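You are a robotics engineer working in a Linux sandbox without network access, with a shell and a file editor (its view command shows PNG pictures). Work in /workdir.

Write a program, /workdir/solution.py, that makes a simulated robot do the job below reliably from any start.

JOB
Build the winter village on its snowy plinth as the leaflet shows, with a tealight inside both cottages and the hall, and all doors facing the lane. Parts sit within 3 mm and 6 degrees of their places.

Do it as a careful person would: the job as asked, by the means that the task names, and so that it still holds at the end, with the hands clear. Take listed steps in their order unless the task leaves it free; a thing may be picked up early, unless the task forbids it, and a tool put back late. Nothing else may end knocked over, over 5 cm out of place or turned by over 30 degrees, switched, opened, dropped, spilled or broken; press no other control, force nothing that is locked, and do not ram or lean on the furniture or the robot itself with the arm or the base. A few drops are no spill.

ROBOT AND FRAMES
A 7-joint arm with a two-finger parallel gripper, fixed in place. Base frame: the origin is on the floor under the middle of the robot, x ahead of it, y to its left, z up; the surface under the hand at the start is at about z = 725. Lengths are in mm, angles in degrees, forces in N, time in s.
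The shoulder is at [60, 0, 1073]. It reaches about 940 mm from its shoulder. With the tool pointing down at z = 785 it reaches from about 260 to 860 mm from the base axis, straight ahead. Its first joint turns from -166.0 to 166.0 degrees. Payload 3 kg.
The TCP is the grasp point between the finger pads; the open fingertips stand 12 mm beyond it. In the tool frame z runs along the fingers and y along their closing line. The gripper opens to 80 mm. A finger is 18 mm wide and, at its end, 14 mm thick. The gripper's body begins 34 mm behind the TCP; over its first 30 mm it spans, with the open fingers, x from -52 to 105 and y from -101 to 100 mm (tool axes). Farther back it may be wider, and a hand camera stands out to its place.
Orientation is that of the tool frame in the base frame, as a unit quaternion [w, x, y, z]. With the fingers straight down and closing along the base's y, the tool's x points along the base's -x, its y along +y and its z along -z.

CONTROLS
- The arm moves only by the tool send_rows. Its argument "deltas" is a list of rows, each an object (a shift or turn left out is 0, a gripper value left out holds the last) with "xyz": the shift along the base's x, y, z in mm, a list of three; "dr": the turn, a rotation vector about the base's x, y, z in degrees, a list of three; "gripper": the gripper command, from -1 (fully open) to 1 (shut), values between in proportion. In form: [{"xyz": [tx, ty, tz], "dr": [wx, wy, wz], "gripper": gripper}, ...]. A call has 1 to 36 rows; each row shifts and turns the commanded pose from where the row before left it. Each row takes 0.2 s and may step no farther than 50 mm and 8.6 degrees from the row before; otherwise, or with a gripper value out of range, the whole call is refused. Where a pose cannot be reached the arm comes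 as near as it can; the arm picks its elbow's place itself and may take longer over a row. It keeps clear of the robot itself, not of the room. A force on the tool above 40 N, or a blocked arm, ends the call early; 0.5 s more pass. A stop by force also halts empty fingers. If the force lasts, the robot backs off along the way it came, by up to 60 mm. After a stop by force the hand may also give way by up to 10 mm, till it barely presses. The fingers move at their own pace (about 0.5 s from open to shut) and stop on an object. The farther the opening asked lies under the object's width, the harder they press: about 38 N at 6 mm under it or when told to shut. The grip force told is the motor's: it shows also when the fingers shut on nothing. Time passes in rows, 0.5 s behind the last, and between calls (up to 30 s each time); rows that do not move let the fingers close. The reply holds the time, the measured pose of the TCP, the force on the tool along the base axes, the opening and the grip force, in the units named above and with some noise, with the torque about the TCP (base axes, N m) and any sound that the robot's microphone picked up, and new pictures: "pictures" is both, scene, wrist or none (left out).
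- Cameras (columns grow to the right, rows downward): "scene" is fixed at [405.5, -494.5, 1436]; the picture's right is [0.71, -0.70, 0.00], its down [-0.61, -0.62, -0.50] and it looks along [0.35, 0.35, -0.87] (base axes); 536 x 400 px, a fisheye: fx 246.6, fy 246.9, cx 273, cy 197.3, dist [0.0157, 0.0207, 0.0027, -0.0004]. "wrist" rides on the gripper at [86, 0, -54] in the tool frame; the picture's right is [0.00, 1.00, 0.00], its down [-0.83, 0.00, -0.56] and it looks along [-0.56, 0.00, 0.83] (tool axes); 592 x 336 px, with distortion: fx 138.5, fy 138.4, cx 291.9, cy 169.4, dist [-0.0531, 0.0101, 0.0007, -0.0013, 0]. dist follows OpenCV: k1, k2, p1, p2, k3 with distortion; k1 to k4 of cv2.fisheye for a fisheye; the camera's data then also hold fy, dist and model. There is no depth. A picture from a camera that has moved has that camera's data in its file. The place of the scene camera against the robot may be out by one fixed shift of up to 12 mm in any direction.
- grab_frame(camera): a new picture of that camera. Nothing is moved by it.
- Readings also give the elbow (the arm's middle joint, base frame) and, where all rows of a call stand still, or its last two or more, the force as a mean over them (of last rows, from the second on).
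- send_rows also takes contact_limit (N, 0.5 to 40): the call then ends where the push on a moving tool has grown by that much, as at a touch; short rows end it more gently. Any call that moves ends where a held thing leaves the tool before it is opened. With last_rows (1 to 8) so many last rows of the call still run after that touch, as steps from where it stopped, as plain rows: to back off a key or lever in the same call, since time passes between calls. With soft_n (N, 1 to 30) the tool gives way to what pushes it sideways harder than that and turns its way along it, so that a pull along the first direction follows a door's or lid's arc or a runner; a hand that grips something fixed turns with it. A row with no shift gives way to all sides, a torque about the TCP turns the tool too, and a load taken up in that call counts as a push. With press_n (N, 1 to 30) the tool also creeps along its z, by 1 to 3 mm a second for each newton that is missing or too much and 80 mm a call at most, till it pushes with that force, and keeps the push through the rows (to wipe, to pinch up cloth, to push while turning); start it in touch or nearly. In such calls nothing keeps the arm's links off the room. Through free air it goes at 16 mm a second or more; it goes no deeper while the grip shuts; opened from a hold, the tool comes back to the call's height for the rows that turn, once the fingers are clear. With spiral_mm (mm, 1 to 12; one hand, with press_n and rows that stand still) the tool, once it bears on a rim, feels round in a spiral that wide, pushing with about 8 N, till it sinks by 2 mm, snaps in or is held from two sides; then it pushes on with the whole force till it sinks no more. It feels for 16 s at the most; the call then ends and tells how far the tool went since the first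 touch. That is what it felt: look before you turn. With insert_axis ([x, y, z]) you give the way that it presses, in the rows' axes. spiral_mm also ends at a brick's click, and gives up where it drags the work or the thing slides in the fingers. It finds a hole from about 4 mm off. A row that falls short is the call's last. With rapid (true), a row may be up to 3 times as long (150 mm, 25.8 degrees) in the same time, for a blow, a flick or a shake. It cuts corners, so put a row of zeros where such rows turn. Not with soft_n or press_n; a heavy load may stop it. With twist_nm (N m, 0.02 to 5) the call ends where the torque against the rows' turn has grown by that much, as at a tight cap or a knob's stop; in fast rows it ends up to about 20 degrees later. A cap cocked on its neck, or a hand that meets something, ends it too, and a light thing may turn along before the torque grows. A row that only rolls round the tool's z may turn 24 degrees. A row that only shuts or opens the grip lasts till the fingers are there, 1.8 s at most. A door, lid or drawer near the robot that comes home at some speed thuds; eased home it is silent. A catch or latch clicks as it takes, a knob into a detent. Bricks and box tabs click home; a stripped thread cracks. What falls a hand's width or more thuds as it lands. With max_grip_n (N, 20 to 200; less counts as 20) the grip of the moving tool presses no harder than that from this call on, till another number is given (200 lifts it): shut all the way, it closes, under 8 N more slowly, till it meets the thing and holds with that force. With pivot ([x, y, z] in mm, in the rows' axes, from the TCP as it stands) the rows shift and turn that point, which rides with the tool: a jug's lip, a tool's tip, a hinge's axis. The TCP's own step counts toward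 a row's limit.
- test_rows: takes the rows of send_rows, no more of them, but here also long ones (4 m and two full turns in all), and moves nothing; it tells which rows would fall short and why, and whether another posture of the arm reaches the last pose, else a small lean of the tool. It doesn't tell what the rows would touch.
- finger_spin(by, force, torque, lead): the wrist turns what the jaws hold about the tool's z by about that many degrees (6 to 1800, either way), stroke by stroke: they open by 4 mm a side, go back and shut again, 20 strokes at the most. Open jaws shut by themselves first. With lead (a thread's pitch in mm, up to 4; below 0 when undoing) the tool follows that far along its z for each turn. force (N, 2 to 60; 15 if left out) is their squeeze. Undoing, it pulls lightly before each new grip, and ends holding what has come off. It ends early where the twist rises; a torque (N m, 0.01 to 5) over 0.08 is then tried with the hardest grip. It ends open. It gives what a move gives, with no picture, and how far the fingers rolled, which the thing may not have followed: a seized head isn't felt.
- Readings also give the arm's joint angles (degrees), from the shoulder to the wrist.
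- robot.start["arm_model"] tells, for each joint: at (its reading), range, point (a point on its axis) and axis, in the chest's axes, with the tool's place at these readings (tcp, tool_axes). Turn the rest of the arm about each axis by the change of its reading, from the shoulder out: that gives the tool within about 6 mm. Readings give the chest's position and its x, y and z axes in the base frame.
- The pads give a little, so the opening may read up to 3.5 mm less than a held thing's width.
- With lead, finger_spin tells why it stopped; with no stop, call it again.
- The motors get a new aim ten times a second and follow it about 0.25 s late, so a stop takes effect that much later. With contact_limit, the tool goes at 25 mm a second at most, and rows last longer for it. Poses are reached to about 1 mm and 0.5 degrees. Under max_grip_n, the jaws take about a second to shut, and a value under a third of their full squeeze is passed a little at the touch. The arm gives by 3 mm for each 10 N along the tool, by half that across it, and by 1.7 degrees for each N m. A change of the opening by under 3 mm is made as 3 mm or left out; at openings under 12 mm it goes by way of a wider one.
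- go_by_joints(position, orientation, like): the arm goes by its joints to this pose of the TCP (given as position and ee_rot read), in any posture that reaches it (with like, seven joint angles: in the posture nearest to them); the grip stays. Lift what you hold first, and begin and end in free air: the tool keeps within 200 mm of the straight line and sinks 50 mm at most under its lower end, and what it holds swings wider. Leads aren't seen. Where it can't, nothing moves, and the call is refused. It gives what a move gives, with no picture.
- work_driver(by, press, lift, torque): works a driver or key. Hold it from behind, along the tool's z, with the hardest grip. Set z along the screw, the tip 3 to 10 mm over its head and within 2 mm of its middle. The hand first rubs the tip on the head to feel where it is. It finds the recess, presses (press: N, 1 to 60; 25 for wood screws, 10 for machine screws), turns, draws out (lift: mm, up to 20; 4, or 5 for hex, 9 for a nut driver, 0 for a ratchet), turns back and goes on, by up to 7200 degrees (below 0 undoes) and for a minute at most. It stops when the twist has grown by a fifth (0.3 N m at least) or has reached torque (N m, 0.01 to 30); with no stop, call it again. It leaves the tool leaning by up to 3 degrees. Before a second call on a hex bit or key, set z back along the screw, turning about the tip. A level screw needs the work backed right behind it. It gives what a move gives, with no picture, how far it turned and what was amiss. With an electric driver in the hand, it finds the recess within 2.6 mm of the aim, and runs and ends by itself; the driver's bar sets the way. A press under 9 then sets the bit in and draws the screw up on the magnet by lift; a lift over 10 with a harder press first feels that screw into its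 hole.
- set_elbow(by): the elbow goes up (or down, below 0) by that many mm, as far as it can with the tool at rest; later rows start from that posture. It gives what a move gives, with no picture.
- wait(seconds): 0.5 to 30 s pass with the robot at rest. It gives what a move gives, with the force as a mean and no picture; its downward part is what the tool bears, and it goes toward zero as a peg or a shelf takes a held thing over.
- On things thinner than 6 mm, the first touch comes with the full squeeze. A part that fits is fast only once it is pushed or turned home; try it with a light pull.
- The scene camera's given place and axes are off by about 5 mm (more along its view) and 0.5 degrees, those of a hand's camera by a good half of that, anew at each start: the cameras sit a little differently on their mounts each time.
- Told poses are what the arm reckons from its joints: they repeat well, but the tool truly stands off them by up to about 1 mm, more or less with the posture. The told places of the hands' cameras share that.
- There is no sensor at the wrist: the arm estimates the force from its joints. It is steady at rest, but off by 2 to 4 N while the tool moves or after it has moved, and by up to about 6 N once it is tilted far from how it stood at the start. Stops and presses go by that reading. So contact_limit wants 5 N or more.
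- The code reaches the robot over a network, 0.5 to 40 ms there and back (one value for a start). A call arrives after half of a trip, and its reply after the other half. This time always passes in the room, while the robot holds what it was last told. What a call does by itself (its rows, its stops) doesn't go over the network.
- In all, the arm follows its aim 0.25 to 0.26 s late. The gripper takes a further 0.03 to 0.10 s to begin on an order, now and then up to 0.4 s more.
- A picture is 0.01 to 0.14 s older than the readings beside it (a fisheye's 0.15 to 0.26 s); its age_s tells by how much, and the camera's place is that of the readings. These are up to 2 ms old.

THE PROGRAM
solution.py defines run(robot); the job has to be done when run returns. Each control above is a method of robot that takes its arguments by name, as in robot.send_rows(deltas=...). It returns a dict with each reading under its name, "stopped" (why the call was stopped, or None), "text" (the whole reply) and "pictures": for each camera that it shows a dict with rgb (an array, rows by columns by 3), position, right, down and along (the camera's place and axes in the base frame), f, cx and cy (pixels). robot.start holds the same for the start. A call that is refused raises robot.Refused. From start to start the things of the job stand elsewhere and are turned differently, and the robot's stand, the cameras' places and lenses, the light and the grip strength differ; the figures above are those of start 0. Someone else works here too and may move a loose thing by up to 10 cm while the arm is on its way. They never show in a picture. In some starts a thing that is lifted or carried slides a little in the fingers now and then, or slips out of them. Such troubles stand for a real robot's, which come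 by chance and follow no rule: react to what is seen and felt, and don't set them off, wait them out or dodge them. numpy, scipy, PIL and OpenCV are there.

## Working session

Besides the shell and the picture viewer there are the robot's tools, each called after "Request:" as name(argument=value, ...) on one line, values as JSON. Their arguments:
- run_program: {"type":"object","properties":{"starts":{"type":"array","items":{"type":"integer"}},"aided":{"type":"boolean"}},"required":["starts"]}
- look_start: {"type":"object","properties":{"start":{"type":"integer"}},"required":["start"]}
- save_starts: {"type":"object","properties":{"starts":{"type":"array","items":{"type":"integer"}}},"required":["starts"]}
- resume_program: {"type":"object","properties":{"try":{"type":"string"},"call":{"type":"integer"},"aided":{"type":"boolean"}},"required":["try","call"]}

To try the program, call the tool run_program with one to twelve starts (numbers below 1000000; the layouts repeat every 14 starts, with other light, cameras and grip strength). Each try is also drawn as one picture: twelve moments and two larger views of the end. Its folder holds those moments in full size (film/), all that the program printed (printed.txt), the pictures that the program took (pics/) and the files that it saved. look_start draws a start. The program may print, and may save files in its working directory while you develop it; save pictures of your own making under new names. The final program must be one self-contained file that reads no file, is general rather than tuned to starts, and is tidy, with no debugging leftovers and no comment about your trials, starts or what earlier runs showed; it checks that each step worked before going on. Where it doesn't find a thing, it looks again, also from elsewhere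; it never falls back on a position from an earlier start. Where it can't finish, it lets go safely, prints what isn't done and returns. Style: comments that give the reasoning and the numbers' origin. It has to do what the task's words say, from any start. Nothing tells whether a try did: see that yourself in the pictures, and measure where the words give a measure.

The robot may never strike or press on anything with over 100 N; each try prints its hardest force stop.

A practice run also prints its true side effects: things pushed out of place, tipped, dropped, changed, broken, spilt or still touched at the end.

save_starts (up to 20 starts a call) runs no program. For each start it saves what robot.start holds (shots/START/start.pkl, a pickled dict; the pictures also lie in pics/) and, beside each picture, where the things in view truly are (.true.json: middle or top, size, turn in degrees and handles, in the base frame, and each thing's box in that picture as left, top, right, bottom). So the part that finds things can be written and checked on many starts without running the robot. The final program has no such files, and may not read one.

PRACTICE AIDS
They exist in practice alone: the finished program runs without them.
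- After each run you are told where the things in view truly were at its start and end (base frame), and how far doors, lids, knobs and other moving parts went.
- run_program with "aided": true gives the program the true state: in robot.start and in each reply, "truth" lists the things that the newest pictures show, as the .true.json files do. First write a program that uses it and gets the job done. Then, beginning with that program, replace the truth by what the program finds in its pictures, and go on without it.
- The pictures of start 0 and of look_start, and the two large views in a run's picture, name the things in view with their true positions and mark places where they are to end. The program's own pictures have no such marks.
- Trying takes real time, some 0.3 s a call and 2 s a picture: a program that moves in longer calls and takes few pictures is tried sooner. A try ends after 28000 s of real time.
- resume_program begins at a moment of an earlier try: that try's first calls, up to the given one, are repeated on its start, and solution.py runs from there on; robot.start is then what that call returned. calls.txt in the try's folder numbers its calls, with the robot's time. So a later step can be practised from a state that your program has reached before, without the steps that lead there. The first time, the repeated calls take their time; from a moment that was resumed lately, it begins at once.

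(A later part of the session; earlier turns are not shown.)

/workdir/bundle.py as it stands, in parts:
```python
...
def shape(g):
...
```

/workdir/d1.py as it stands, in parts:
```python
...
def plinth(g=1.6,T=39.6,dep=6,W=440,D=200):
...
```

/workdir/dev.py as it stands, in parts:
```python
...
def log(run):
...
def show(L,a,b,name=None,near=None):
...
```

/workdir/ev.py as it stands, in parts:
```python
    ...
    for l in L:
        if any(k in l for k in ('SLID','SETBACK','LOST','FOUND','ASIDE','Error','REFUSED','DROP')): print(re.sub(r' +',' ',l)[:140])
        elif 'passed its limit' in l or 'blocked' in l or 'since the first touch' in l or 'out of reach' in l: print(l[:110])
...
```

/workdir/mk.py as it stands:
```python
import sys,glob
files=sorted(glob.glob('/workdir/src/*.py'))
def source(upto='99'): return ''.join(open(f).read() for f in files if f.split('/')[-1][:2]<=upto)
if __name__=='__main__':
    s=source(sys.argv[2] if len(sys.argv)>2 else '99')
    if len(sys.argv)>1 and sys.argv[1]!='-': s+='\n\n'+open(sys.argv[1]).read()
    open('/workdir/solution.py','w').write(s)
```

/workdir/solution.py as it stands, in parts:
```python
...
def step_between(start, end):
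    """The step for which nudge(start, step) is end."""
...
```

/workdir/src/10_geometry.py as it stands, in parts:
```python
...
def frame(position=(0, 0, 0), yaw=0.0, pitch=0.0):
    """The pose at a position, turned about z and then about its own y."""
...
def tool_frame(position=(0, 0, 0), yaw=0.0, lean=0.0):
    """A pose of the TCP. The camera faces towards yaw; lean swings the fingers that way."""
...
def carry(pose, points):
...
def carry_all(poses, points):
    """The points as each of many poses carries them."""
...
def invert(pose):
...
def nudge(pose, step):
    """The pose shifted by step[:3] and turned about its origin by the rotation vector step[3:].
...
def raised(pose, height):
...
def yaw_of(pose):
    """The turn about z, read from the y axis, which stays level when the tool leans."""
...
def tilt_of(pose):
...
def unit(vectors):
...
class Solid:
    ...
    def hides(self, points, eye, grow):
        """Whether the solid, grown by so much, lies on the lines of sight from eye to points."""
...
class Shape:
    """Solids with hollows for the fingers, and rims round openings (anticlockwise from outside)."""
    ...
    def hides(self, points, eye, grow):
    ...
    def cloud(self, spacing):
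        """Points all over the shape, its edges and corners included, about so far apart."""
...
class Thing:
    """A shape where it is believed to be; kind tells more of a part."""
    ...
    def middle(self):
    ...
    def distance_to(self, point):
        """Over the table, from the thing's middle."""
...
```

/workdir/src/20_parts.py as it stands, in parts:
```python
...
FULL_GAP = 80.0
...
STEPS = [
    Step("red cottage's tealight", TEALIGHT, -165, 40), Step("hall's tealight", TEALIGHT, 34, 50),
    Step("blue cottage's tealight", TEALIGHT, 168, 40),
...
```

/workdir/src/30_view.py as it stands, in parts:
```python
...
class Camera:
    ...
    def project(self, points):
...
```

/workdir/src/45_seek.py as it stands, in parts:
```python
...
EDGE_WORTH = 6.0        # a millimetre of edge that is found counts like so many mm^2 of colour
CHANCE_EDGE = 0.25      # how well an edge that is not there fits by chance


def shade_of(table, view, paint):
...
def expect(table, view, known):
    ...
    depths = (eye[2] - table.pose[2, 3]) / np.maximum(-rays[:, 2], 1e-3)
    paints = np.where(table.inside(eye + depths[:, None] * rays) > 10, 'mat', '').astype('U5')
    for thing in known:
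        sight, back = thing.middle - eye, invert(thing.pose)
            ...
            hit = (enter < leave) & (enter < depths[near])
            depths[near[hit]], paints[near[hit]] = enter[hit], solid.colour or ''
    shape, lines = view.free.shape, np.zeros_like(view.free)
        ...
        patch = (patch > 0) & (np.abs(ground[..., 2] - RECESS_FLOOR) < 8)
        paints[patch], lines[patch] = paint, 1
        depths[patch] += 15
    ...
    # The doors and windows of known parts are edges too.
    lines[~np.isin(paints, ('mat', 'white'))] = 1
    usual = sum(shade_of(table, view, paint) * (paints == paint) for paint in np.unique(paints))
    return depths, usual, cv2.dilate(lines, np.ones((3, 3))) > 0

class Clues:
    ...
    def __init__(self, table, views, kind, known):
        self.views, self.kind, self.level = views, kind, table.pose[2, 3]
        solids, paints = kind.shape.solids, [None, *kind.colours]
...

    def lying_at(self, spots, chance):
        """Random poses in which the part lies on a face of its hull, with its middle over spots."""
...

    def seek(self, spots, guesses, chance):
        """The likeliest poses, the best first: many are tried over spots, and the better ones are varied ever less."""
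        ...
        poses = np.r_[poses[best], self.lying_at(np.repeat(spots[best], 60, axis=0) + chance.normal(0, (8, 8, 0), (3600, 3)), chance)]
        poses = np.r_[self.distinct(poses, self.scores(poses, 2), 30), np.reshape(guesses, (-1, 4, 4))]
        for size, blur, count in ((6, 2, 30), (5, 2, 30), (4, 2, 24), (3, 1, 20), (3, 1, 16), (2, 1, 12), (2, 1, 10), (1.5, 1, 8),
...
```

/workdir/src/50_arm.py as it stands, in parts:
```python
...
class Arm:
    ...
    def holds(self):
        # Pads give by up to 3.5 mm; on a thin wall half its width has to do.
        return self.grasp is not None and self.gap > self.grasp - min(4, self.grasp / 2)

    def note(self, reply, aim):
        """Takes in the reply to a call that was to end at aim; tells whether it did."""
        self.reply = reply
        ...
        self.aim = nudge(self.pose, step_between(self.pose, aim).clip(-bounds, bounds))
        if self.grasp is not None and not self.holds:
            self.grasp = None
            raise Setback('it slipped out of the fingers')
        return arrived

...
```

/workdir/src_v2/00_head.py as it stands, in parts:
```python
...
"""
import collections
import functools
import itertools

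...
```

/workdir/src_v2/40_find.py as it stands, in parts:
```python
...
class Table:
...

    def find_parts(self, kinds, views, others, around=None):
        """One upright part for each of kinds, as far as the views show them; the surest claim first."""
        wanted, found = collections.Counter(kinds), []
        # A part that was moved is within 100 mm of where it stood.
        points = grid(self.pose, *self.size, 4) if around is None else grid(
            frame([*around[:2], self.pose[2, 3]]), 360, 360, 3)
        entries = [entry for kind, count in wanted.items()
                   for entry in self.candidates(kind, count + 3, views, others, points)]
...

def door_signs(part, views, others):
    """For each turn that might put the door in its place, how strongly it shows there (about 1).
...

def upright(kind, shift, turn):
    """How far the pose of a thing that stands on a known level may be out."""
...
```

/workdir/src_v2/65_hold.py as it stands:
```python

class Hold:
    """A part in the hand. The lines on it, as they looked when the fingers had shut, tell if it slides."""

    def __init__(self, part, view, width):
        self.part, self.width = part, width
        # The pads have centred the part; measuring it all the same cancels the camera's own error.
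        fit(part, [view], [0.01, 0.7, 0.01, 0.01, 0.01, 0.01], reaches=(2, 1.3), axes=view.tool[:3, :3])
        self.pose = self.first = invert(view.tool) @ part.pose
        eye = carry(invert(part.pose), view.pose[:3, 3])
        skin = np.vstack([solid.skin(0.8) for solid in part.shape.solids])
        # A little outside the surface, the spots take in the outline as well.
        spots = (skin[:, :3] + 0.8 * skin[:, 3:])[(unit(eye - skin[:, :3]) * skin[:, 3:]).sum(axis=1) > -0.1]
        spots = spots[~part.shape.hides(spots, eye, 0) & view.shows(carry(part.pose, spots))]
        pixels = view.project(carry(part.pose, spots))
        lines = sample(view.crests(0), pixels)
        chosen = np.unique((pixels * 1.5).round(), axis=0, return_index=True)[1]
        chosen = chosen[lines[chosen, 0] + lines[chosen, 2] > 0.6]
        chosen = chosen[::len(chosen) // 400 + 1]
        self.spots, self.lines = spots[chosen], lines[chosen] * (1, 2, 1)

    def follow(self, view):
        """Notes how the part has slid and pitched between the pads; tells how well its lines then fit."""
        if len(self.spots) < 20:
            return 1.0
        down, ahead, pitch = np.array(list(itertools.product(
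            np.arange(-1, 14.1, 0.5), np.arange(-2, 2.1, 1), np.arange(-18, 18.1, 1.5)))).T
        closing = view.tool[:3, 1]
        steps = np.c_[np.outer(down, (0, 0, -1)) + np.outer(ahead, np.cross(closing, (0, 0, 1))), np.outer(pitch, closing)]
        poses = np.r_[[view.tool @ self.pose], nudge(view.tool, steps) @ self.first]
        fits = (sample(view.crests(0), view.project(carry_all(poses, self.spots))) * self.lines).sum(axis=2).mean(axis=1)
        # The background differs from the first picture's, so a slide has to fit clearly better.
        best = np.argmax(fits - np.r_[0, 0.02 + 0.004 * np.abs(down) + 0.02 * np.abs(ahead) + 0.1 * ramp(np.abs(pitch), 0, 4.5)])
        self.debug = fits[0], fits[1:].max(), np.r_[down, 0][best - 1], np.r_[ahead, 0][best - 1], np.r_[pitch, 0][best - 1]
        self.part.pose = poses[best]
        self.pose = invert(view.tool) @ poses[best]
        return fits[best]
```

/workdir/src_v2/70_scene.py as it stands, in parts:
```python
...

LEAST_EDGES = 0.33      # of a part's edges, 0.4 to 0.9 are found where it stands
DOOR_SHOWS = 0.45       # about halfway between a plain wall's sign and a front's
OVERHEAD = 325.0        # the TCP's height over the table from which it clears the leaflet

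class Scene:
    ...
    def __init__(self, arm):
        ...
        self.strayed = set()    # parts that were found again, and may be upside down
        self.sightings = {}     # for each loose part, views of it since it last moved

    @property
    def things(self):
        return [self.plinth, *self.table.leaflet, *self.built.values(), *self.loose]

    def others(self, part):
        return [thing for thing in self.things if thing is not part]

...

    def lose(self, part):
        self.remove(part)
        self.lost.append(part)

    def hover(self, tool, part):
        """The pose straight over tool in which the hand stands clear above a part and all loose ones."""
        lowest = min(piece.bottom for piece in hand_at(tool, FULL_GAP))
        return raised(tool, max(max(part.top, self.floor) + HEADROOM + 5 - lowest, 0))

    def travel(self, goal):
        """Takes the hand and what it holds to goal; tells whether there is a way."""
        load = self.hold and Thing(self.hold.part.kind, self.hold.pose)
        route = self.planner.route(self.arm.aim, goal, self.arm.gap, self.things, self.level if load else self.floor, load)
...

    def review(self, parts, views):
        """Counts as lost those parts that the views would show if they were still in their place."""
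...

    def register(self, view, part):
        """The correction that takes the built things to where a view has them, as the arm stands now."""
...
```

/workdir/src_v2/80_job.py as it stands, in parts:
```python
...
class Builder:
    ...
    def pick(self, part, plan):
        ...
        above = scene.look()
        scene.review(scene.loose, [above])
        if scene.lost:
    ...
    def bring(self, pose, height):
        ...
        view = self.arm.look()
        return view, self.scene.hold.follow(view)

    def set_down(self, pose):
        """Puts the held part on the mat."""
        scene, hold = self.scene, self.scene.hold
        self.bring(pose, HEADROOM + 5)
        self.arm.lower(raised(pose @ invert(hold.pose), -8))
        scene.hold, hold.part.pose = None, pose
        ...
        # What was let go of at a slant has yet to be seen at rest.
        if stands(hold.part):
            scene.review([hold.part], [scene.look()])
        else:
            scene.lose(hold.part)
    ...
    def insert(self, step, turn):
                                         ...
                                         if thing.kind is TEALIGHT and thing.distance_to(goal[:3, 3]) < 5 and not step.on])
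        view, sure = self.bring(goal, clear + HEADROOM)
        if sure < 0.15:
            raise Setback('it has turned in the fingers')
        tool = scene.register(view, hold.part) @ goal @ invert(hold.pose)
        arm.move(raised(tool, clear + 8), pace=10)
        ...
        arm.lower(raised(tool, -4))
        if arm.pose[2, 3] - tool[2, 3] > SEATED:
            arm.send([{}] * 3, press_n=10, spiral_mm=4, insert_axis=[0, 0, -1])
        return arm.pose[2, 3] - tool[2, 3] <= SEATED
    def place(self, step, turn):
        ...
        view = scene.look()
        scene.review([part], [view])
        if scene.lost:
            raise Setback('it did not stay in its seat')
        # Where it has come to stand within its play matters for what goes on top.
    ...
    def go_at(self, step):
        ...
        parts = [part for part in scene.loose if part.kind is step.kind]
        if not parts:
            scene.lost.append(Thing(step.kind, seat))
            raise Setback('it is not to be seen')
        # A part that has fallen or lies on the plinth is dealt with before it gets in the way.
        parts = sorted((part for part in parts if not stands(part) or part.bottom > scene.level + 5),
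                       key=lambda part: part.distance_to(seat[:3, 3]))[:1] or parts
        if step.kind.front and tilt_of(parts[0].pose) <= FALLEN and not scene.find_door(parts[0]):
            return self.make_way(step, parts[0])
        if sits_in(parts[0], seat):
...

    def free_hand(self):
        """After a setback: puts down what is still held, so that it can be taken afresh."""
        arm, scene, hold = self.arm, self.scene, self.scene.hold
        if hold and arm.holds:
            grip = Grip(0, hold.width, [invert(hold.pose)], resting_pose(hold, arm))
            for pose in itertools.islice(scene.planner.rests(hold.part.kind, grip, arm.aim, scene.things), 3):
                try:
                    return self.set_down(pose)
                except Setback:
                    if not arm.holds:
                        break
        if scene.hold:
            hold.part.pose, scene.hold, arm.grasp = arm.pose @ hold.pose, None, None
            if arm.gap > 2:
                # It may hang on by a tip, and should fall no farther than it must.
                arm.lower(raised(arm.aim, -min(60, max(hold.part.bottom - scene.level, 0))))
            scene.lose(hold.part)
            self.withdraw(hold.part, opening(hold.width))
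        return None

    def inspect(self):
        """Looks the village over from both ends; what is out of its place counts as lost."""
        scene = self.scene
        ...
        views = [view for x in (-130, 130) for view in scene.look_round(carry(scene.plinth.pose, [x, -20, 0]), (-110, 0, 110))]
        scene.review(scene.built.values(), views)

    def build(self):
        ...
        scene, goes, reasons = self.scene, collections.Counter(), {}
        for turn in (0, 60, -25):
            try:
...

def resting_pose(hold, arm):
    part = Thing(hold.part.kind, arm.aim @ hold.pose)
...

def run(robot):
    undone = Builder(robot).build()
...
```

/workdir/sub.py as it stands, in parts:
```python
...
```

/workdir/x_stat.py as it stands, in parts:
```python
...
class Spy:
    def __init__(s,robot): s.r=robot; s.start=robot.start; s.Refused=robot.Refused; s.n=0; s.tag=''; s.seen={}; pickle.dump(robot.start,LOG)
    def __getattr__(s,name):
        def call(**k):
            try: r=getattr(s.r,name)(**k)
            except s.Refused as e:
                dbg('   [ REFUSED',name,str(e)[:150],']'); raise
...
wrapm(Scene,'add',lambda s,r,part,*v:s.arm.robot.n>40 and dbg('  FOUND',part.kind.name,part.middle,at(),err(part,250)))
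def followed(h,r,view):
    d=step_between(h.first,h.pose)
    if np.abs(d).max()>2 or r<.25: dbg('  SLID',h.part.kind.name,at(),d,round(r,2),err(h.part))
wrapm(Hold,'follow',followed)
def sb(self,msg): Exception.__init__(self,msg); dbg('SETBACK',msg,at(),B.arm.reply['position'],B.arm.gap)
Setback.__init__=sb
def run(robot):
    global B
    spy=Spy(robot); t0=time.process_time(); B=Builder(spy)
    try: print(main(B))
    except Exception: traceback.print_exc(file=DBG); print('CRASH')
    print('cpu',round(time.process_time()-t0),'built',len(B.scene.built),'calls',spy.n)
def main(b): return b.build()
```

```bash
cd /workdir && python - <<'E'
from sub import sub
# --- seek: integer paints, colour gain, spots
sub('45','''    paints = np.where(table.inside(eye + depths[:, None] * rays) > 10, 'mat', '').astype('U5')
''','''    paints = np.where(table.inside(eye + depths[:, None] * rays) > 10, PAINTS.index('mat'), PAINTS.index(None))
''')
sub('45',"enter[hit], solid.colour or ''","enter[hit], PAINTS.index(solid.colour)")
sub('45',"paints[patch], lines[patch] = paint, 1","paints[patch], lines[patch] = PAINTS.index(paint), 1")
sub('45','''    lines[~np.isin(paints, ('mat', 'white'))] = 1
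    usual = sum(shade_of(table, view, paint) * (paints == paint) for paint in np.unique(paints))
''','''    lines[paints > PAINTS.index('white')] = 1
    usual = sum(shade_of(table, view, paint) * (paints == index) for index, paint in enumerate(PAINTS))
''')
sub('45','''CHANCE_EDGE = 0.25      # how well an edge that is not there fits by chance
''','''CHANCE_EDGE = 0.25      # how well an edge that is not there fits by chance
PAINTS = ['mat', 'white', 'wood', 'black', None, *HUES]
''')
sub('45','''    def lying_at(self, spots, chance):''','''    def colour_gain(self, pose):
        """From -1 where the pose shows just what is known, to 1 where it shows the part's colours."""
        colour, area, *_ = self.terms(pose[None])[:, 0]
        return colour / max(area, 1)

    def lying_at(self, spots, chance):''')
sub('45',"self.views, self.kind, self.level = views, kind, table.pose[2, 3]","self.views, self.kind = views, kind")
sub('45',"poses = np.r_[self.distinct(poses, self.scores(poses, 2), 30), np.reshape(guesses, (-1, 4, 4))]","poses = np.r_[self.distinct(poses, self.scores(poses, 2), 30), [guess]]")
sub('45',"def seek(self, spots, guesses, chance):","def seek(self, spots, guess, chance):")
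# --- find_parts without 'around'
sub('40','''    def find_parts(self, kinds, views, others, around=None):''','''    def find_parts(self, kinds, views, others):''')
sub('40','''        # A part that was moved is within 100 mm of where it stood.
        points = grid(self.pose, *self.size, 4) if around is None else grid(
            frame([*around[:2], self.pose[2, 3]]), 360, 360, 3)
''','''        points = grid(self.pose, *self.size, 4)
''')
s=open('src/40_find.py').read()
a=s.index('def door_signs'); b=s.index('def upright(')
s=s[:a]+'''def door_sign(part, views, others):
    """How strongly the front's marks show where the part's pose has them (about 1); None if that wall is unseen.

    A wall counts as seen where a millimetre of it covers 0.14 pixels even when foreshortened.
    """
    marks, plain, weights = part.kind.front
    spots, best, sign = carry(part.pose, [(x, part.shape.low[1], z) for x, z in marks + plain]), 0.14, None
    for view in views:
        sight = view.pose[:3, 3] - spots.mean(axis=0)
        clarity = view.camera.focal[0] * (-part.pose[:3, 1] @ sight) / (sight @ sight)
        if clarity > best and view.shows(spots, in_the_way(others, view.pose[:3, 3], part)).all():
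            tones = np.log(sample(view.light, view.project(spots)).clip(0) + 0.005) @ weights
            sign, best = np.median(tones[:len(marks)]) - np.median(tones[len(marks):]), clarity
    return sign


def look_alikes(part, upside_down):
    """The part in all poses that have its outline; a plain box has it upside down as well."""
    turns = [frame(yaw=yaw) for yaw in range(0, 360, part.kind.period or 360)]
    if upside_down and part.kind.front:
        turns += [turn @ frame([0, 0, part.shape.high[2]], pitch=180) for turn in turns]
    return [Thing(part.kind, part.pose @ turn) for turn in turns]


'''+s[b:]
open('src/40_find.py','w').write(s)

# --- arm
sub('50','''    @property
    def holds(self):
        # Pads give by up to 3.5 mm; on a thin wall half its width has to do.
        return self.grasp is not None and self.gap > self.grasp - min(4, self.grasp / 2)

''','')
sub('50','''        if self.grasp is not None and not self.holds:
            self.grasp = None
            raise Setback('it slipped out of the fingers')
''','''        # Pads give by up to 3.5 mm; on a thin wall half its width has to do.
        if self.grasp and self.gap < self.grasp - min(4, self.grasp / 2):
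            self.grasp = self.gap if self.gap > 2 else None     # it may still hang on by a thinner piece
            raise Setback('it slipped in the fingers')
''')
open('src/65_hold.py','w').write('''

class Hold:
    """A part in the hand. The lines on it, as they looked when the fingers had shut, tell if it slides."""

    def __init__(self, part, view, width):
        self.part, self.width = part, width
        self.shape = part.shape     # all that the part may cover
        # The pads have centred the part; measuring it all the same cancels the camera's own error.
        fit(part, [view], [0.01, 0.7, 0.01, 0.01, 0.01, 0.01], reaches=(2, 1.3), axes=view.tool[:3, :3])
        self.pose = self.first = invert(view.tool) @ part.pose
        eye = carry(invert(part.pose), view.pose[:3, 3])
        skin = np.vstack([solid.skin(0.8) for solid in part.shape.solids])
        # A little outside the surface, the spots take in the outline as well.
        spots = (skin[:, :3] + 0.8 * skin[:, 3:])[(unit(eye - skin[:, :3]) * skin[:, 3:]).sum(axis=1) > -0.1]
        spots = spots[~part.shape.hides(spots, eye, 0) & view.shows(carry(part.pose, spots))]
        pixels = view.project(carry(part.pose, spots))
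        lines = sample(view.crests(0), pixels)
        chosen = np.unique((pixels * 1.5).round(), axis=0, return_index=True)[1]
        chosen = chosen[lines[chosen, 0] + lines[chosen, 2] > 0.6]
        chosen = chosen[::len(chosen) // 400 + 1]
        self.spots, self.lines = spots[chosen], lines[chosen] * (1, 2, 1)

    @property
    def is_known(self):
        return self.shape is self.part.shape

    def doubt(self):
        """From now on allows for the part's having swung between the pads, and slid down to their tips."""
        corners = carry(self.pose, self.part.shape.cloud(10))
        lowest = corners + (0, 0, 12 - corners[:, 2].min())
        swept = [carry(frame(pitch=pitch), corners) for pitch in range(-90, 91, 30)]
        self.shape = Shape([(None, carry(invert(self.pose), np.vstack([lowest, *swept])))], spacing=10)

    def follow(self, view):
        """Notes how the part has slid and pitched between the pads."""
        if len(self.spots) < 20 or not self.is_known:
            return
        down, ahead, pitch = np.array(list(itertools.product(
            np.arange(-1, 14.1, 0.5), np.arange(-2, 2.1, 1), np.arange(-18, 18.1, 1.5)))).T
        closing = view.tool[:3, 1]
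        steps = np.c_[np.outer(down, (0, 0, -1)) + np.outer(ahead, np.cross(closing, (0, 0, 1))),
                      np.outer(pitch, closing)]
        poses = np.r_[[view.tool @ self.pose], nudge(view.tool, steps) @ self.first]
        lines = sample(view.crests(0), view.project(carry_all(poses, self.spots)))
        fits = (lines * self.lines).sum(axis=2).mean(axis=1)
        # The background differs from the first picture's, so a slide has to fit clearly better.
        doubts = 0.02 + 0.004 * np.abs(down) + 0.02 * np.abs(ahead) + 0.1 * ramp(np.abs(pitch), 0, 4.5)
        best = np.argmax(fits - np.r_[0, doubts])
        # Where the part is, its lines mostly fit by over 0.3, and else over half of its edges are found.
        if fits[best] < 0.3 and fit(Thing(self.part.kind, poses[best]), [view], [1] * 6, reaches=(4, 3, 2, 1.3)) < 0.42:
            raise Setback('it has turned in the fingers')
        self.part.pose, self.pose = poses[best], invert(view.tool) @ poses[best]
''')

# --- scene
sub('70','''LEAST_EDGES = 0.33      # of a part's edges, 0.4 to 0.9 are found where it stands
''','''SURE_EDGES = 0.6        # of a part's edges, 0.4 to 0.9 are found where it is, and up to 0.5 where it is not
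''')
sub('70','''        self.sightings = {}     # for each loose part, views of it since it last moved
''','''        self.sightings = {}     # for each loose part, views of it since it last moved
        self.sweeps = collections.Counter()     # how often the whole table was searched for a kind
        self.chance = np.random.default_rng(0)
''')
sub('70','''    def lose(self, part):
        self.remove(part)
        self.lost.append(part)
''','''    def lose(self, part):
        """Notes that a part has to be found again, like all that was built on it."""
        above = [self.built[step.name] for step in STEPS if self.built.get(step.on) is part and step.name in self.built]
        self.remove(part)
        self.lost.append(part)
        for other in above:
            self.lose(other)
''')
sub('70',"load = self.hold and Thing(self.hold.part.kind, self.hold.pose)","load = self.hold and Thing(self.hold.shape, self.hold.pose)")
s=open('src/70_scene.py').read()
a=s.index('    def review('); b=s.index('    def register(')
s=s[:a]+'''    def review(self, views):
        """Counts as lost those parts that the views would show if they were still in their place."""
        for part in [*self.built.values(), *self.loose]:
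            others = self.others(part)
            shown = [view for view in views if np.linalg.norm(part.middle - view.pose[:3, 3]) < 300
                     and in_sight(view, part, others) > 0.5]
            if not shown or part in self.lost:
                continue
            trial = Thing(part.kind, part.pose)
            edges = fit(trial, shown, freedom(part, 3, 4), others, reaches=(4, 3, 2, 1.3))
            # With half of the colour's gain added, a part makes over 0.4 and an empty place under 0.15.
            if edges < SURE_EDGES and edges + Clues(self.table, shown, part.kind, others).colour_gain(trial.pose) / 2 < 0.27:
                self.lose(part)
            elif edges > 0.5 and trial.distance_to(part.middle) > 3 and part in self.loose:
                part.pose = trial.pose

    def seek(self, lost, views, spots):
        """A lost part in the pose that best accounts for the views, and the share of its edges that they show."""
        spots = spots[self.table.inside(spots) > 0]
        spots[:, 2] = self.level + 1
        spots[:, 2] += PLINTH_TOP * (self.plinth.shape.distance(carry(invert(self.plinth.pose), spots)) < 0) - 1
        clues = Clues(self.table, views, lost.kind, self.things)
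        parts = [Thing(lost.kind, pose) for pose in clues.seek(spots, lost.pose, self.chance)]
        shares = np.array([fit(part, views, [2, 2, 2, 4, 4, 4], self.things) for part in parts])
        best = np.argmax(shares * clues.scores(np.array([part.pose for part in parts])))
        return parts[best], shares[best] + clues.colour_gain(parts[best].pose) / 2

    def settle(self, part, before, views):
        """Picks the likeliest of a found part's look-alikes, and sets it on its level if it stands."""
        def likelihood(other):
            door = part.kind.front and (door_sign(other, views, self.things) or 0) > DOOR_SHOWS
            return 4 * bool(door) + np.trace(other.pose[:3, :3].T @ before.pose[:3, :3])

        part.pose = max(look_alikes(part, upside_down=True), key=likelihood).pose
        if not part.kind.period:
            x, y, _ = part.pose[:3, 2]
            part.pose = frame(part.pose[:3, 3], np.degrees(np.arctan2(y, x)), tilt_of(part.pose))
        levels = [self.level + height for height in (0, WELL_FLOOR, RECESS_FLOOR, PLINTH_TOP)]
        levels += [self.seat(step)[2, 3] for step in STEPS if step.kind is part.kind and step.on in self.built]
        level = min(levels, key=lambda level: abs(level - part.pose[2, 3]))
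        if tilt_of(part.pose) < 5 and abs(level - part.pose[2, 3]) < 2.5:
            part.pose = frame([*part.middle[:2], level], yaw_of(part.pose))
            fit(part, views, upright(part.kind, 2, 3), self.things)

    def find_near(self, lost, point):
        """Looks round a point for a lost part; tells whether it was found."""
        views = self.look_round(point)
        # What fell may have knocked other parts over.
        self.review(views)
        # A part is moved by 100 mm at most, and seldom bounces farther.
        part, merit = self.seek(lost, views, point + self.chance.normal(0, 70, (6000, 3))) if views else (None, 0)
        if merit > FOUND:
            self.settle(part, lost, views)
            self.add(part, views)
            self.strayed.add(part)
        return merit > FOUND

    def search(self):
        """Finds the lost parts, the largest first: round where they were, else on the whole table."""
        while self.lost:
            lost = max(self.lost, key=lambda part: part.shape.size)
            self.arm.open(FULL_GAP)
            if not self.find_near(lost, lost.middle) and self.sweeps[lost.kind] < len(SWEEP_TURNS):
                views = self.sweep(SWEEP_TURNS[self.sweeps[lost.kind]])
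                self.sweeps[lost.kind] += 1
                hint, _ = self.seek(lost, views, grid(self.table.pose, *self.table.size, 6).reshape(-1, 3))
                self.find_near(hint, hint.middle)
            self.lost.remove(lost)

    def find_door(self, part):
        """Turns the pose of a part that stands to where its door is; tells whether it saw enough for that."""
        poses = look_alikes(part, upside_down=part in self.strayed)
        for _ in range(5):
            signs = {pose: door_sign(pose, self.sightings[part], self.others(part)) for pose in poses}
            doors = [pose for pose in poses if (signs[pose] or 0) > DOOR_SHOWS]
            unseen = [pose for pose in poses if signs[pose] is None]
            if len(doors) == 1:
                break
            views = self.look_from(
                frame([*part.middle[:2], part.top], yaw_of(pose.pose) + aside)
                @ tool_frame([0, part.shape.low[1] - back, 50], 90, lean)
                for aside in (0, 35, -35) for back, lean in ((50, 0), (0, 0), (-40, 25)) for pose in doors or unseen)
            if not views:
                # Where only one wall cannot be looked at, the door has to be there.
                doors = doors or unseen
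                break
            self.review(views)
            if self.lost:
                raise Setback('parts have been moved')
        if len(doors) == 1:
            part.pose = doors[0].pose
        return len(doors) == 1

'''+s[b:]
s=s.replace('''OVERHEAD = 325.0 ''','''FOUND = 0.45            # the same for a part that was sought, and is the best of very many poses
SWEEP_TURNS = (0, 60, -25)      # of the hand, so that each sweep sees the table from other sides
OVERHEAD = 325.0 ''')
open('src/70_scene.py','w').write(s)

# --- job
sub('80',"scene.review(scene.loose, [above])","scene.review([above])")
sub('80','''        return view, self.scene.hold.follow(view)
''','''        self.scene.hold.follow(view)
        return view
''')
sub('80','''        self.bring(pose, HEADROOM + 5)
''','''        self.bring(pose, scene.level - Thing(hold.shape, pose).bottom + HEADROOM + 5)
''')
sub('80','''        if stands(hold.part):
            scene.review([hold.part], [scene.look()])
''','''        if stands(hold.part) and hold.is_known:
            scene.review([scene.look()])
''')
sub('80','''        view, sure = self.bring(goal, clear + HEADROOM)
        if sure < 0.15:
            raise Setback('it has turned in the fingers')
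''','''        view = self.bring(goal, clear + HEADROOM)
''')
sub('80','''        if arm.pose[2, 3] - tool[2, 3] > SEATED:
''','''        if arm.pose[2, 3] - tool[2, 3] > step.kind.depth + SEATED:
            raise Setback('something is in the way of its seat')
        if arm.pose[2, 3] - tool[2, 3] > SEATED:
''')
sub('80','''        scene.review([part], [view])
        if scene.lost:
''','''        scene.review([view])
        if part in scene.lost:
''')
sub('80','''        if not parts:
            scene.lost.append(Thing(step.kind, seat))
''','''        if not parts:
            if scene.sweeps[step.kind] < len(SWEEP_TURNS):
                scene.lost.append(Thing(step.kind, seat))
''')
sub('80','''        if step.kind.front and tilt_of(parts[0].pose) <= FALLEN and not scene.find_door(parts[0]):
''','''        if step.kind.front and not FALLEN < tilt_of(parts[0].pose) < 180 - FALLEN and not scene.find_door(parts[0]):
''')
s=open('src/80_job.py').read()
a=s.index('    def free_hand('); b=s.index('    def inspect(')
s=s[:a]+'''    def free_hand(self):
        """After a setback: puts down what is still held, so that it can be taken afresh."""
        arm, scene, hold = self.arm, self.scene, self.scene.hold
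        if hold and arm.grasp:
            hold.doubt()
            part = Thing(hold.part.kind, arm.aim @ hold.pose)
            rest = frame() if tilt_of(part.pose) < FALLEN else nudge(part.pose, -np.r_[part.middle[:2], part.bottom])
            grip = Grip(0, hold.width, [invert(hold.pose)], rest)
            for pose in itertools.islice(scene.planner.rests(part.kind, grip, arm.aim, scene.things), 3):
                with contextlib.suppress(Setback):
                    if arm.grasp:
                        self.set_down(pose)
        if scene.hold:
            hold.part.pose, scene.hold = arm.pose @ hold.pose, None
            scene.lose(hold.part)
            if arm.grasp:
                # With no way to a free spot, it is at least not dropped.
                arm.grasp = None
                arm.lower(raised(arm.aim, scene.level - hold.part.bottom))
            self.withdraw(hold.part, opening(hold.width))

'''+s[b:]
a=s.index('def resting_pose('); b=s.index('def run(')
s=s[:a]+s[b:]
s=s.replace("scene.review(scene.built.values(), views)","scene.review(views)").replace("for turn in (0, 60, -25):","for turn in SWEEP_TURNS:")
open('src/80_job.py','w').write(s)
sub('00','import collections\n','import collections\nimport contextlib\n')
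E
grep -n "holds\|LEAST_EDGES\|door_signs" src/*.py | grep -v '"""\|#'
```

```text
(no output)
```

```bash
cd /workdir && python - <<'E'
from sub import sub
sub('x_stat.py','''            try: r=getattr(s.r,name)(**k)
''','''            if s.n>CAP: raise RuntimeError('call cap')
            drop=s.drop is not None and name=='send_rows' and B.arm.grasp
            if drop:
                rows=[dict(x) for x in k['deltas']]; at_=int(s.drop*len(rows)); s.drop=None
                rows=rows[:at_+2]; rows[at_]['gripper']=float(np.clip(1-2*(B.arm.grasp+9)/80,-1,1))
                s.r.send_rows(deltas=rows); s.extra+=1; k=dict(deltas=[{'gripper':1.0}]); dbg('DROP',B.scene.hold.part.kind.name,at_,'call',s.n)
            try: r=getattr(s.r,name)(**k)
''')
sub('x_stat.py','''            s.n+=1
''','''            s.n+=1
            if drop: r['stopped']='dropped on purpose'
''')
sub('x_stat.py',"s.n=0; s.tag=''","s.n=0; s.extra=0; s.drop=None; s.tag=''")
sub('x_stat.py','''def followed(h,r,view):
    d=step_between(h.first,h.pose)
    if np.abs(d).max()>2 or r<.25: dbg('  SLID',h.part.kind.name,at(),d,round(r,2),err(h.part))
''','''def followed(h,r,view):
    d=step_between(h.first,h.pose)
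    if np.abs(d).max()>2: dbg('  SLID',h.part.kind.name,at(),d,err(h.part))
wrapm(Scene,'seek',lambda s,r,lost,views,spots:dbg('  SOUGHT',lost.kind.name,at(),len(views),r[0].middle,'merit',round(r[1],2),err(r[0],250)))
CAP=1100; DROPS=0; DROPPED=collections.Counter()
def maybe_drop(arm,route):
    h=B.scene.hold
    if h and h.is_known and len(route)>3 and DROPPED[h.part.kind]<1 and RNG.random()<DROPS:
        arm.robot.drop=RNG.random()*.95; DROPPED[h.part.kind]+=1
wrapm(Arm,'follow',before=maybe_drop)
''')
sub('x_stat.py',"    global B\n","    global B,RNG\n    RNG=np.random.default_rng(zlib.crc32(robot.start['pictures']['wrist']['rgb'].tobytes()))\n")
sub('x_stat.py',"'calls',spy.n)","'calls',spy.n,'+',spy.extra)")
sub('ev.py',"'SLID','SETBACK'","'SOUGHT','SLID','SETBACK'")
E
(cat x_stat.py; echo "DROPS=0.45; CAP=1500") > x_drop.py; python mk.py x_drop.py; python -m pyflakes solution.py 2>/dev/null | head; rm -rf runs/022_start30/pics; df -h /workdir | tail -1
```

```text
/dev/vda        252G  3.7G   78G   5% /
```

Request:
run_program(starts=[30,31,32,33], aided=true)

```text
start 30: the program ran to its end; ended at 2492 s after 1506 calls; force stops 0; side effects: none; picture: runs/023_start30/film.png
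truly, at the start (base frame, mm): snowy plinth middle [392.0, -93.0, 736.0], turned 97.0 degrees; battery tealight middle [662.0, 42.0, 743.0], turned -67.0 degrees; red cottage middle [372.0, -421.0, 756.0], turned 96.0 degrees; short snowy roof middle [588.0, -627.0, 754.0], turned 124.0 degrees; battery tealight middle [618.0, -71.0, 743.0], turned 142.0 degrees; cream church hall middle [383.0, 416.0, 756.0], turned 144.0 degrees; long snowy roof middle [413.0, 281.0, 755.0], turned -26.0 degrees; battery tealight middle [661.0, -231.0, 743.0], turned 43.0 degrees; blue cottage middle [584.0, 152.0, 756.0], turned -20.0 degrees; short snowy roof middle [670.0, -442.0, 754.0], turned 91.0 degrees; cream church tower middle [576.0, 374.0, 769.0], turned -59.0 degrees; brown belfry middle [296.0, 219.0, 744.0], turned 158.0 degrees; teal spire middle [531.0, 265.0, 756.0], turned 60.0 degrees; green wooden fir middle [544.0, -393.0, 762.0], turned -76.0 degrees; green wooden fir middle [454.0, -512.0, 762.0], turned -179.0 degrees; green wooden fir middle [564.0, -169.0, 762.0], turned 60.0 degrees
truly, at the end (base frame, mm): snowy plinth middle [392.0, -93.0, 736.0], turned 97.0 degrees; battery tealight middle [331.0, 69.0, 753.0], turned 0.0 degrees; red cottage middle [374.0, -261.0, 771.0], turned 97.0 degrees; short snowy roof middle [588.0, -627.0, 754.0], turned 124.0 degrees; battery tealight middle [570.0, -223.0, 744.0], turned -162.0 degrees; cream church hall middle [376.0, 374.0, 754.0], turned 180.0 degrees; long snowy roof middle [395.0, 244.0, 755.0], turned -23.0 degrees; battery tealight middle [338.0, -65.0, 753.0], turned 35.0 degrees; blue cottage middle [665.0, 223.0, 756.0], turned 25.0 degrees; short snowy roof middle [373.0, -262.0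, 824.0], turned 97.0 degrees; cream church tower middle [350.0, -160.0, 784.0], turned 97.0 degrees; brown belfry middle [350.0, -160.0, 840.0], turned 98.0 degrees; teal spire middle [531.0, 265.0, 756.0], turned 60.0 degrees; green wooden fir middle [544.0, -393.0, 762.0], turned -76.0 degrees; green wooden fir middle [454.0, -512.0, 762.0], turned -179.0 degrees; green wooden fir middle [564.0, -169.0, 762.0], turned 60.0 degrees
CRASH
cpu 605 built 6 calls 1501 + 5

start 31: the program ran to its end; ended at 1550 s after 887 calls; force stops 0; side effects: none; picture: runs/023_start31/film.png
truly, at the start (base frame, mm): snowy plinth middle [391.0, -161.0, 736.0], turned 87.0 degrees; battery tealight middle [629.0, -44.0, 743.0], turned 17.0 degrees; red cottage middle [642.0, -633.0, 756.0], turned -21.0 degrees; short snowy roof middle [336.0, -564.0, 754.0], turned -26.0 degrees; battery tealight middle [583.0, -125.0, 743.0], turned 174.0 degrees; cream church hall middle [312.0, 224.0, 756.0], turned 31.0 degrees; long snowy roof middle [478.0, 163.0, 755.0], turned -61.0 degrees; battery tealight middle [587.0, -342.0, 743.0], turned -122.0 degrees; blue cottage middle [679.0, 285.0, 756.0], turned 82.0 degrees; short snowy roof middle [414.0, -675.0, 754.0], turned 89.0 degrees; cream church tower middle [316.0, 350.0, 769.0], turned 3.0 degrees; brown belfry middle [610.0, 59.0, 744.0], turned -127.0 degrees; teal spire middle [567.0, 337.0, 756.0], turned -14.0 degrees; green wooden fir middle [641.0, -439.0, 762.0], turned -22.0 degrees; green wooden fir middle [594.0, -537.0, 762.0], turned -91.0 degrees; green wooden fir middle [718.0, -542.0, 762.0], turned 166.0 degrees
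truly, at the end (base frame, mm): snowy plinth middle [391.0, -161.0, 736.0], turned 87.0 degrees; red cottage middle [343.0, -325.0, 771.0], turned 87.0 degrees; short snowy roof middle [359.0, 8.0, 824.0], turned -93.0 degrees; cream church hall middle [342.0, -126.0, 771.0], turned 87.0 degrees; long snowy roof middle [342.0, -125.0, 825.0], turned 87.0 degrees; blue cottage middle [359.0, 8.0, 771.0], turned 87.0 degrees; short snowy roof middle [343.0, -325.0, 824.0], turned 87.0 degrees; cream church tower middle [338.0, -222.0, 784.0], turned 87.0 degrees; brown belfry middle [338.0, -221.0, 840.0], turned 177.0 degrees; teal spire middle [338.0, -221.0, 884.0], turned -94.0 degrees; green wooden fir middle [416.0, -55.0, 777.0], turned -54.0 degrees; green wooden fir middle [443.0, -354.0, 777.0], turned 57.0 degrees; green wooden fir middle [461.0, 20.0, 777.0], turned -1.0 degrees; black lamp post middle [462.0, -89.0, 778.0], turned -126.0 degrees; black lamp post middle [447.0, -282.0, 777.0], turned -4.0 degrees; brown picket fence middle [451.0, -200.0, 759.0], turned 87.0 degrees
{}
cpu 301 built 18 calls 878 + 9

start 32: the program ran to its end; ended at 2262 s after 1409 calls; force stops 2, the hardest at 57 N; side effects: none; picture: runs/023_start32/film.png
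truly, at the start (base frame, mm): snowy plinth middle [511.0, -100.0, 736.0], turned -90.0 degrees; battery tealight middle [688.0, -105.0, 743.0], turned 36.0 degrees; red cottage middle [528.0, -398.0, 756.0], turned -58.0 degrees; short snowy roof middle [739.0, -398.0, 754.0], turned 158.0 degrees; battery tealight middle [670.0, -31.0, 743.0], turned 10.0 degrees; cream church hall middle [353.0, 286.0, 756.0], turned -82.0 degrees; long snowy roof middle [757.0, 248.0, 755.0], turned 60.0 degrees; battery tealight middle [664.0, -261.0, 743.0], turned 118.0 degrees; blue cottage middle [675.0, 69.0, 756.0], turned -180.0 degrees; short snowy roof middle [368.0, -510.0, 754.0], turned 138.0 degrees; cream church tower middle [359.0, 1.0, 769.0], turned -119.0 degrees; brown belfry middle [530.0, 270.0, 744.0], turned 4.0 degrees; teal spire middle [485.0, 333.0, 756.0], turned 92.0 degrees; green wooden fir middle [431.0, -380.0, 762.0], turned 24.0 degrees; green wooden fir middle [639.0, -452.0, 762.0], turned 144.0 degrees; green wooden fir middle [557.0, -502.0, 762.0], turned -150.0 degrees
truly, at the end (base frame, mm): snowy plinth middle [511.0, -100.0, 736.0], turned -90.0 degrees; red cottage middle [551.0, 65.0, 771.0], turned -90.0 degrees; short snowy roof middle [551.0, 65.0, 824.0], turned 90.0 degrees; battery tealight middle [550.0, -268.0, 753.0], turned -170.0 degrees; cream church hall middle [561.0, -134.0, 771.0], turned -90.0 degrees; long snowy roof middle [562.0, -134.0, 825.0], turned 90.0 degrees; blue cottage middle [407.0, 225.0, 756.0], turned -167.0 degrees; short snowy roof middle [368.0, -510.0, 754.0], turned 138.0 degrees; cream church tower middle [560.0, -38.0, 784.0], turned -90.0 degrees; brown belfry middle [560.0, -38.0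, 840.0], turned 0.0 degrees; teal spire middle [560.0, -38.0, 884.0], turned 90.0 degrees; green wooden fir middle [491.0, -209.0, 777.0], turned -165.0 degrees; green wooden fir middle [450.0, -285.0, 777.0], turned -155.0 degrees; green wooden fir middle [449.0, 90.0, 777.0], turned -179.0 degrees; black lamp post middle [449.0, 17.0, 777.0], turned -128.0 degrees; black lamp post middle [442.0, -175.0, 777.0], turned -168.0 degrees
{'blue cottage': 'parts have been moved', "blue cottage's roof": 'what it stands on is missing'}
cpu 314 built 16 calls 1404 + 5

start 33: the program ran to its end; ended at 2742 s after 1510 calls; force stops 0; side effects: none; picture: runs/023_start33/film.png
truly, at the start (base frame, mm): snowy plinth middle [503.0, 291.0, 736.0], turned -45.0 degrees; battery tealight middle [657.0, 383.0, 743.0], turned 135.0 degrees; red cottage middle [790.0, -141.0, 756.0], turned -145.0 degrees; short snowy roof middle [742.0, 65.0, 754.0], turned 102.0 degrees; battery tealight middle [781.0, 256.0, 743.0], turned -50.0 degrees; cream church hall middle [192.0, 396.0, 756.0], turned 107.0 degrees; long snowy roof middle [285.0, 503.0, 755.0], turned 76.0 degrees; battery tealight middle [727.0, 305.0, 743.0], turned 11.0 degrees; blue cottage middle [313.0, 676.0, 756.0], turned -163.0 degrees; short snowy roof middle [656.0, -89.0, 754.0], turned -90.0 degrees; cream church tower middle [223.0, 736.0, 769.0], turned 48.0 degrees; brown belfry middle [158.0, 549.0, 744.0], turned 176.0 degrees; teal spire middle [245.0, 628.0, 756.0], turned 43.0 degrees; green wooden fir middle [921.0, 182.0, 762.0], turned 52.0 degrees; green wooden fir middle [848.0, -25.0, 762.0], turned 39.0 degrees; green wooden fir middle [904.0, 43.0, 762.0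], turned -58.0 degrees
truly, at the end (base frame, mm): snowy plinth middle [503.0, 291.0, 736.0], turned -45.0 degrees; red cottage middle [414.0, 435.0, 771.0], turned -45.0 degrees; short snowy roof middle [650.0, 201.0, 824.0], turned 135.0 degrees; cream church hall middle [562.0, 303.0, 771.0], turned -45.0 degrees; long snowy roof middle [562.0, 303.0, 825.0], turned 135.0 degrees; blue cottage middle [650.0, 201.0, 771.0], turned -45.0 degrees; short snowy roof middle [414.0, 435.0, 824.0], turned -45.0 degrees; cream church tower middle [494.0, 370.0, 784.0], turned -45.0 degrees; brown belfry middle [494.0, 370.0, 840.0], turned -135.0 degrees; teal spire middle [493.0, 370.0, 884.0], turned -45.0 degrees; green wooden fir middle [921.0, 182.0, 762.0], turned 52.0 degrees; green wooden fir middle [324.0, 381.0, 777.0], turned 9.0 degrees; green wooden fir middle [622.0, -56.0, 740.0], turned -60.0 degrees; black lamp post middle [785.0, 183.0, 763.0], turned -72.0 degrees; black lamp post middle [134.0, 478.0, 735.0], turned 136.0 degrees; brown picket fence middle [434.0, 271.0, 760.0], turned -45.0 degrees
CRASH
cpu 567 built 14 calls 1501 + 9
```

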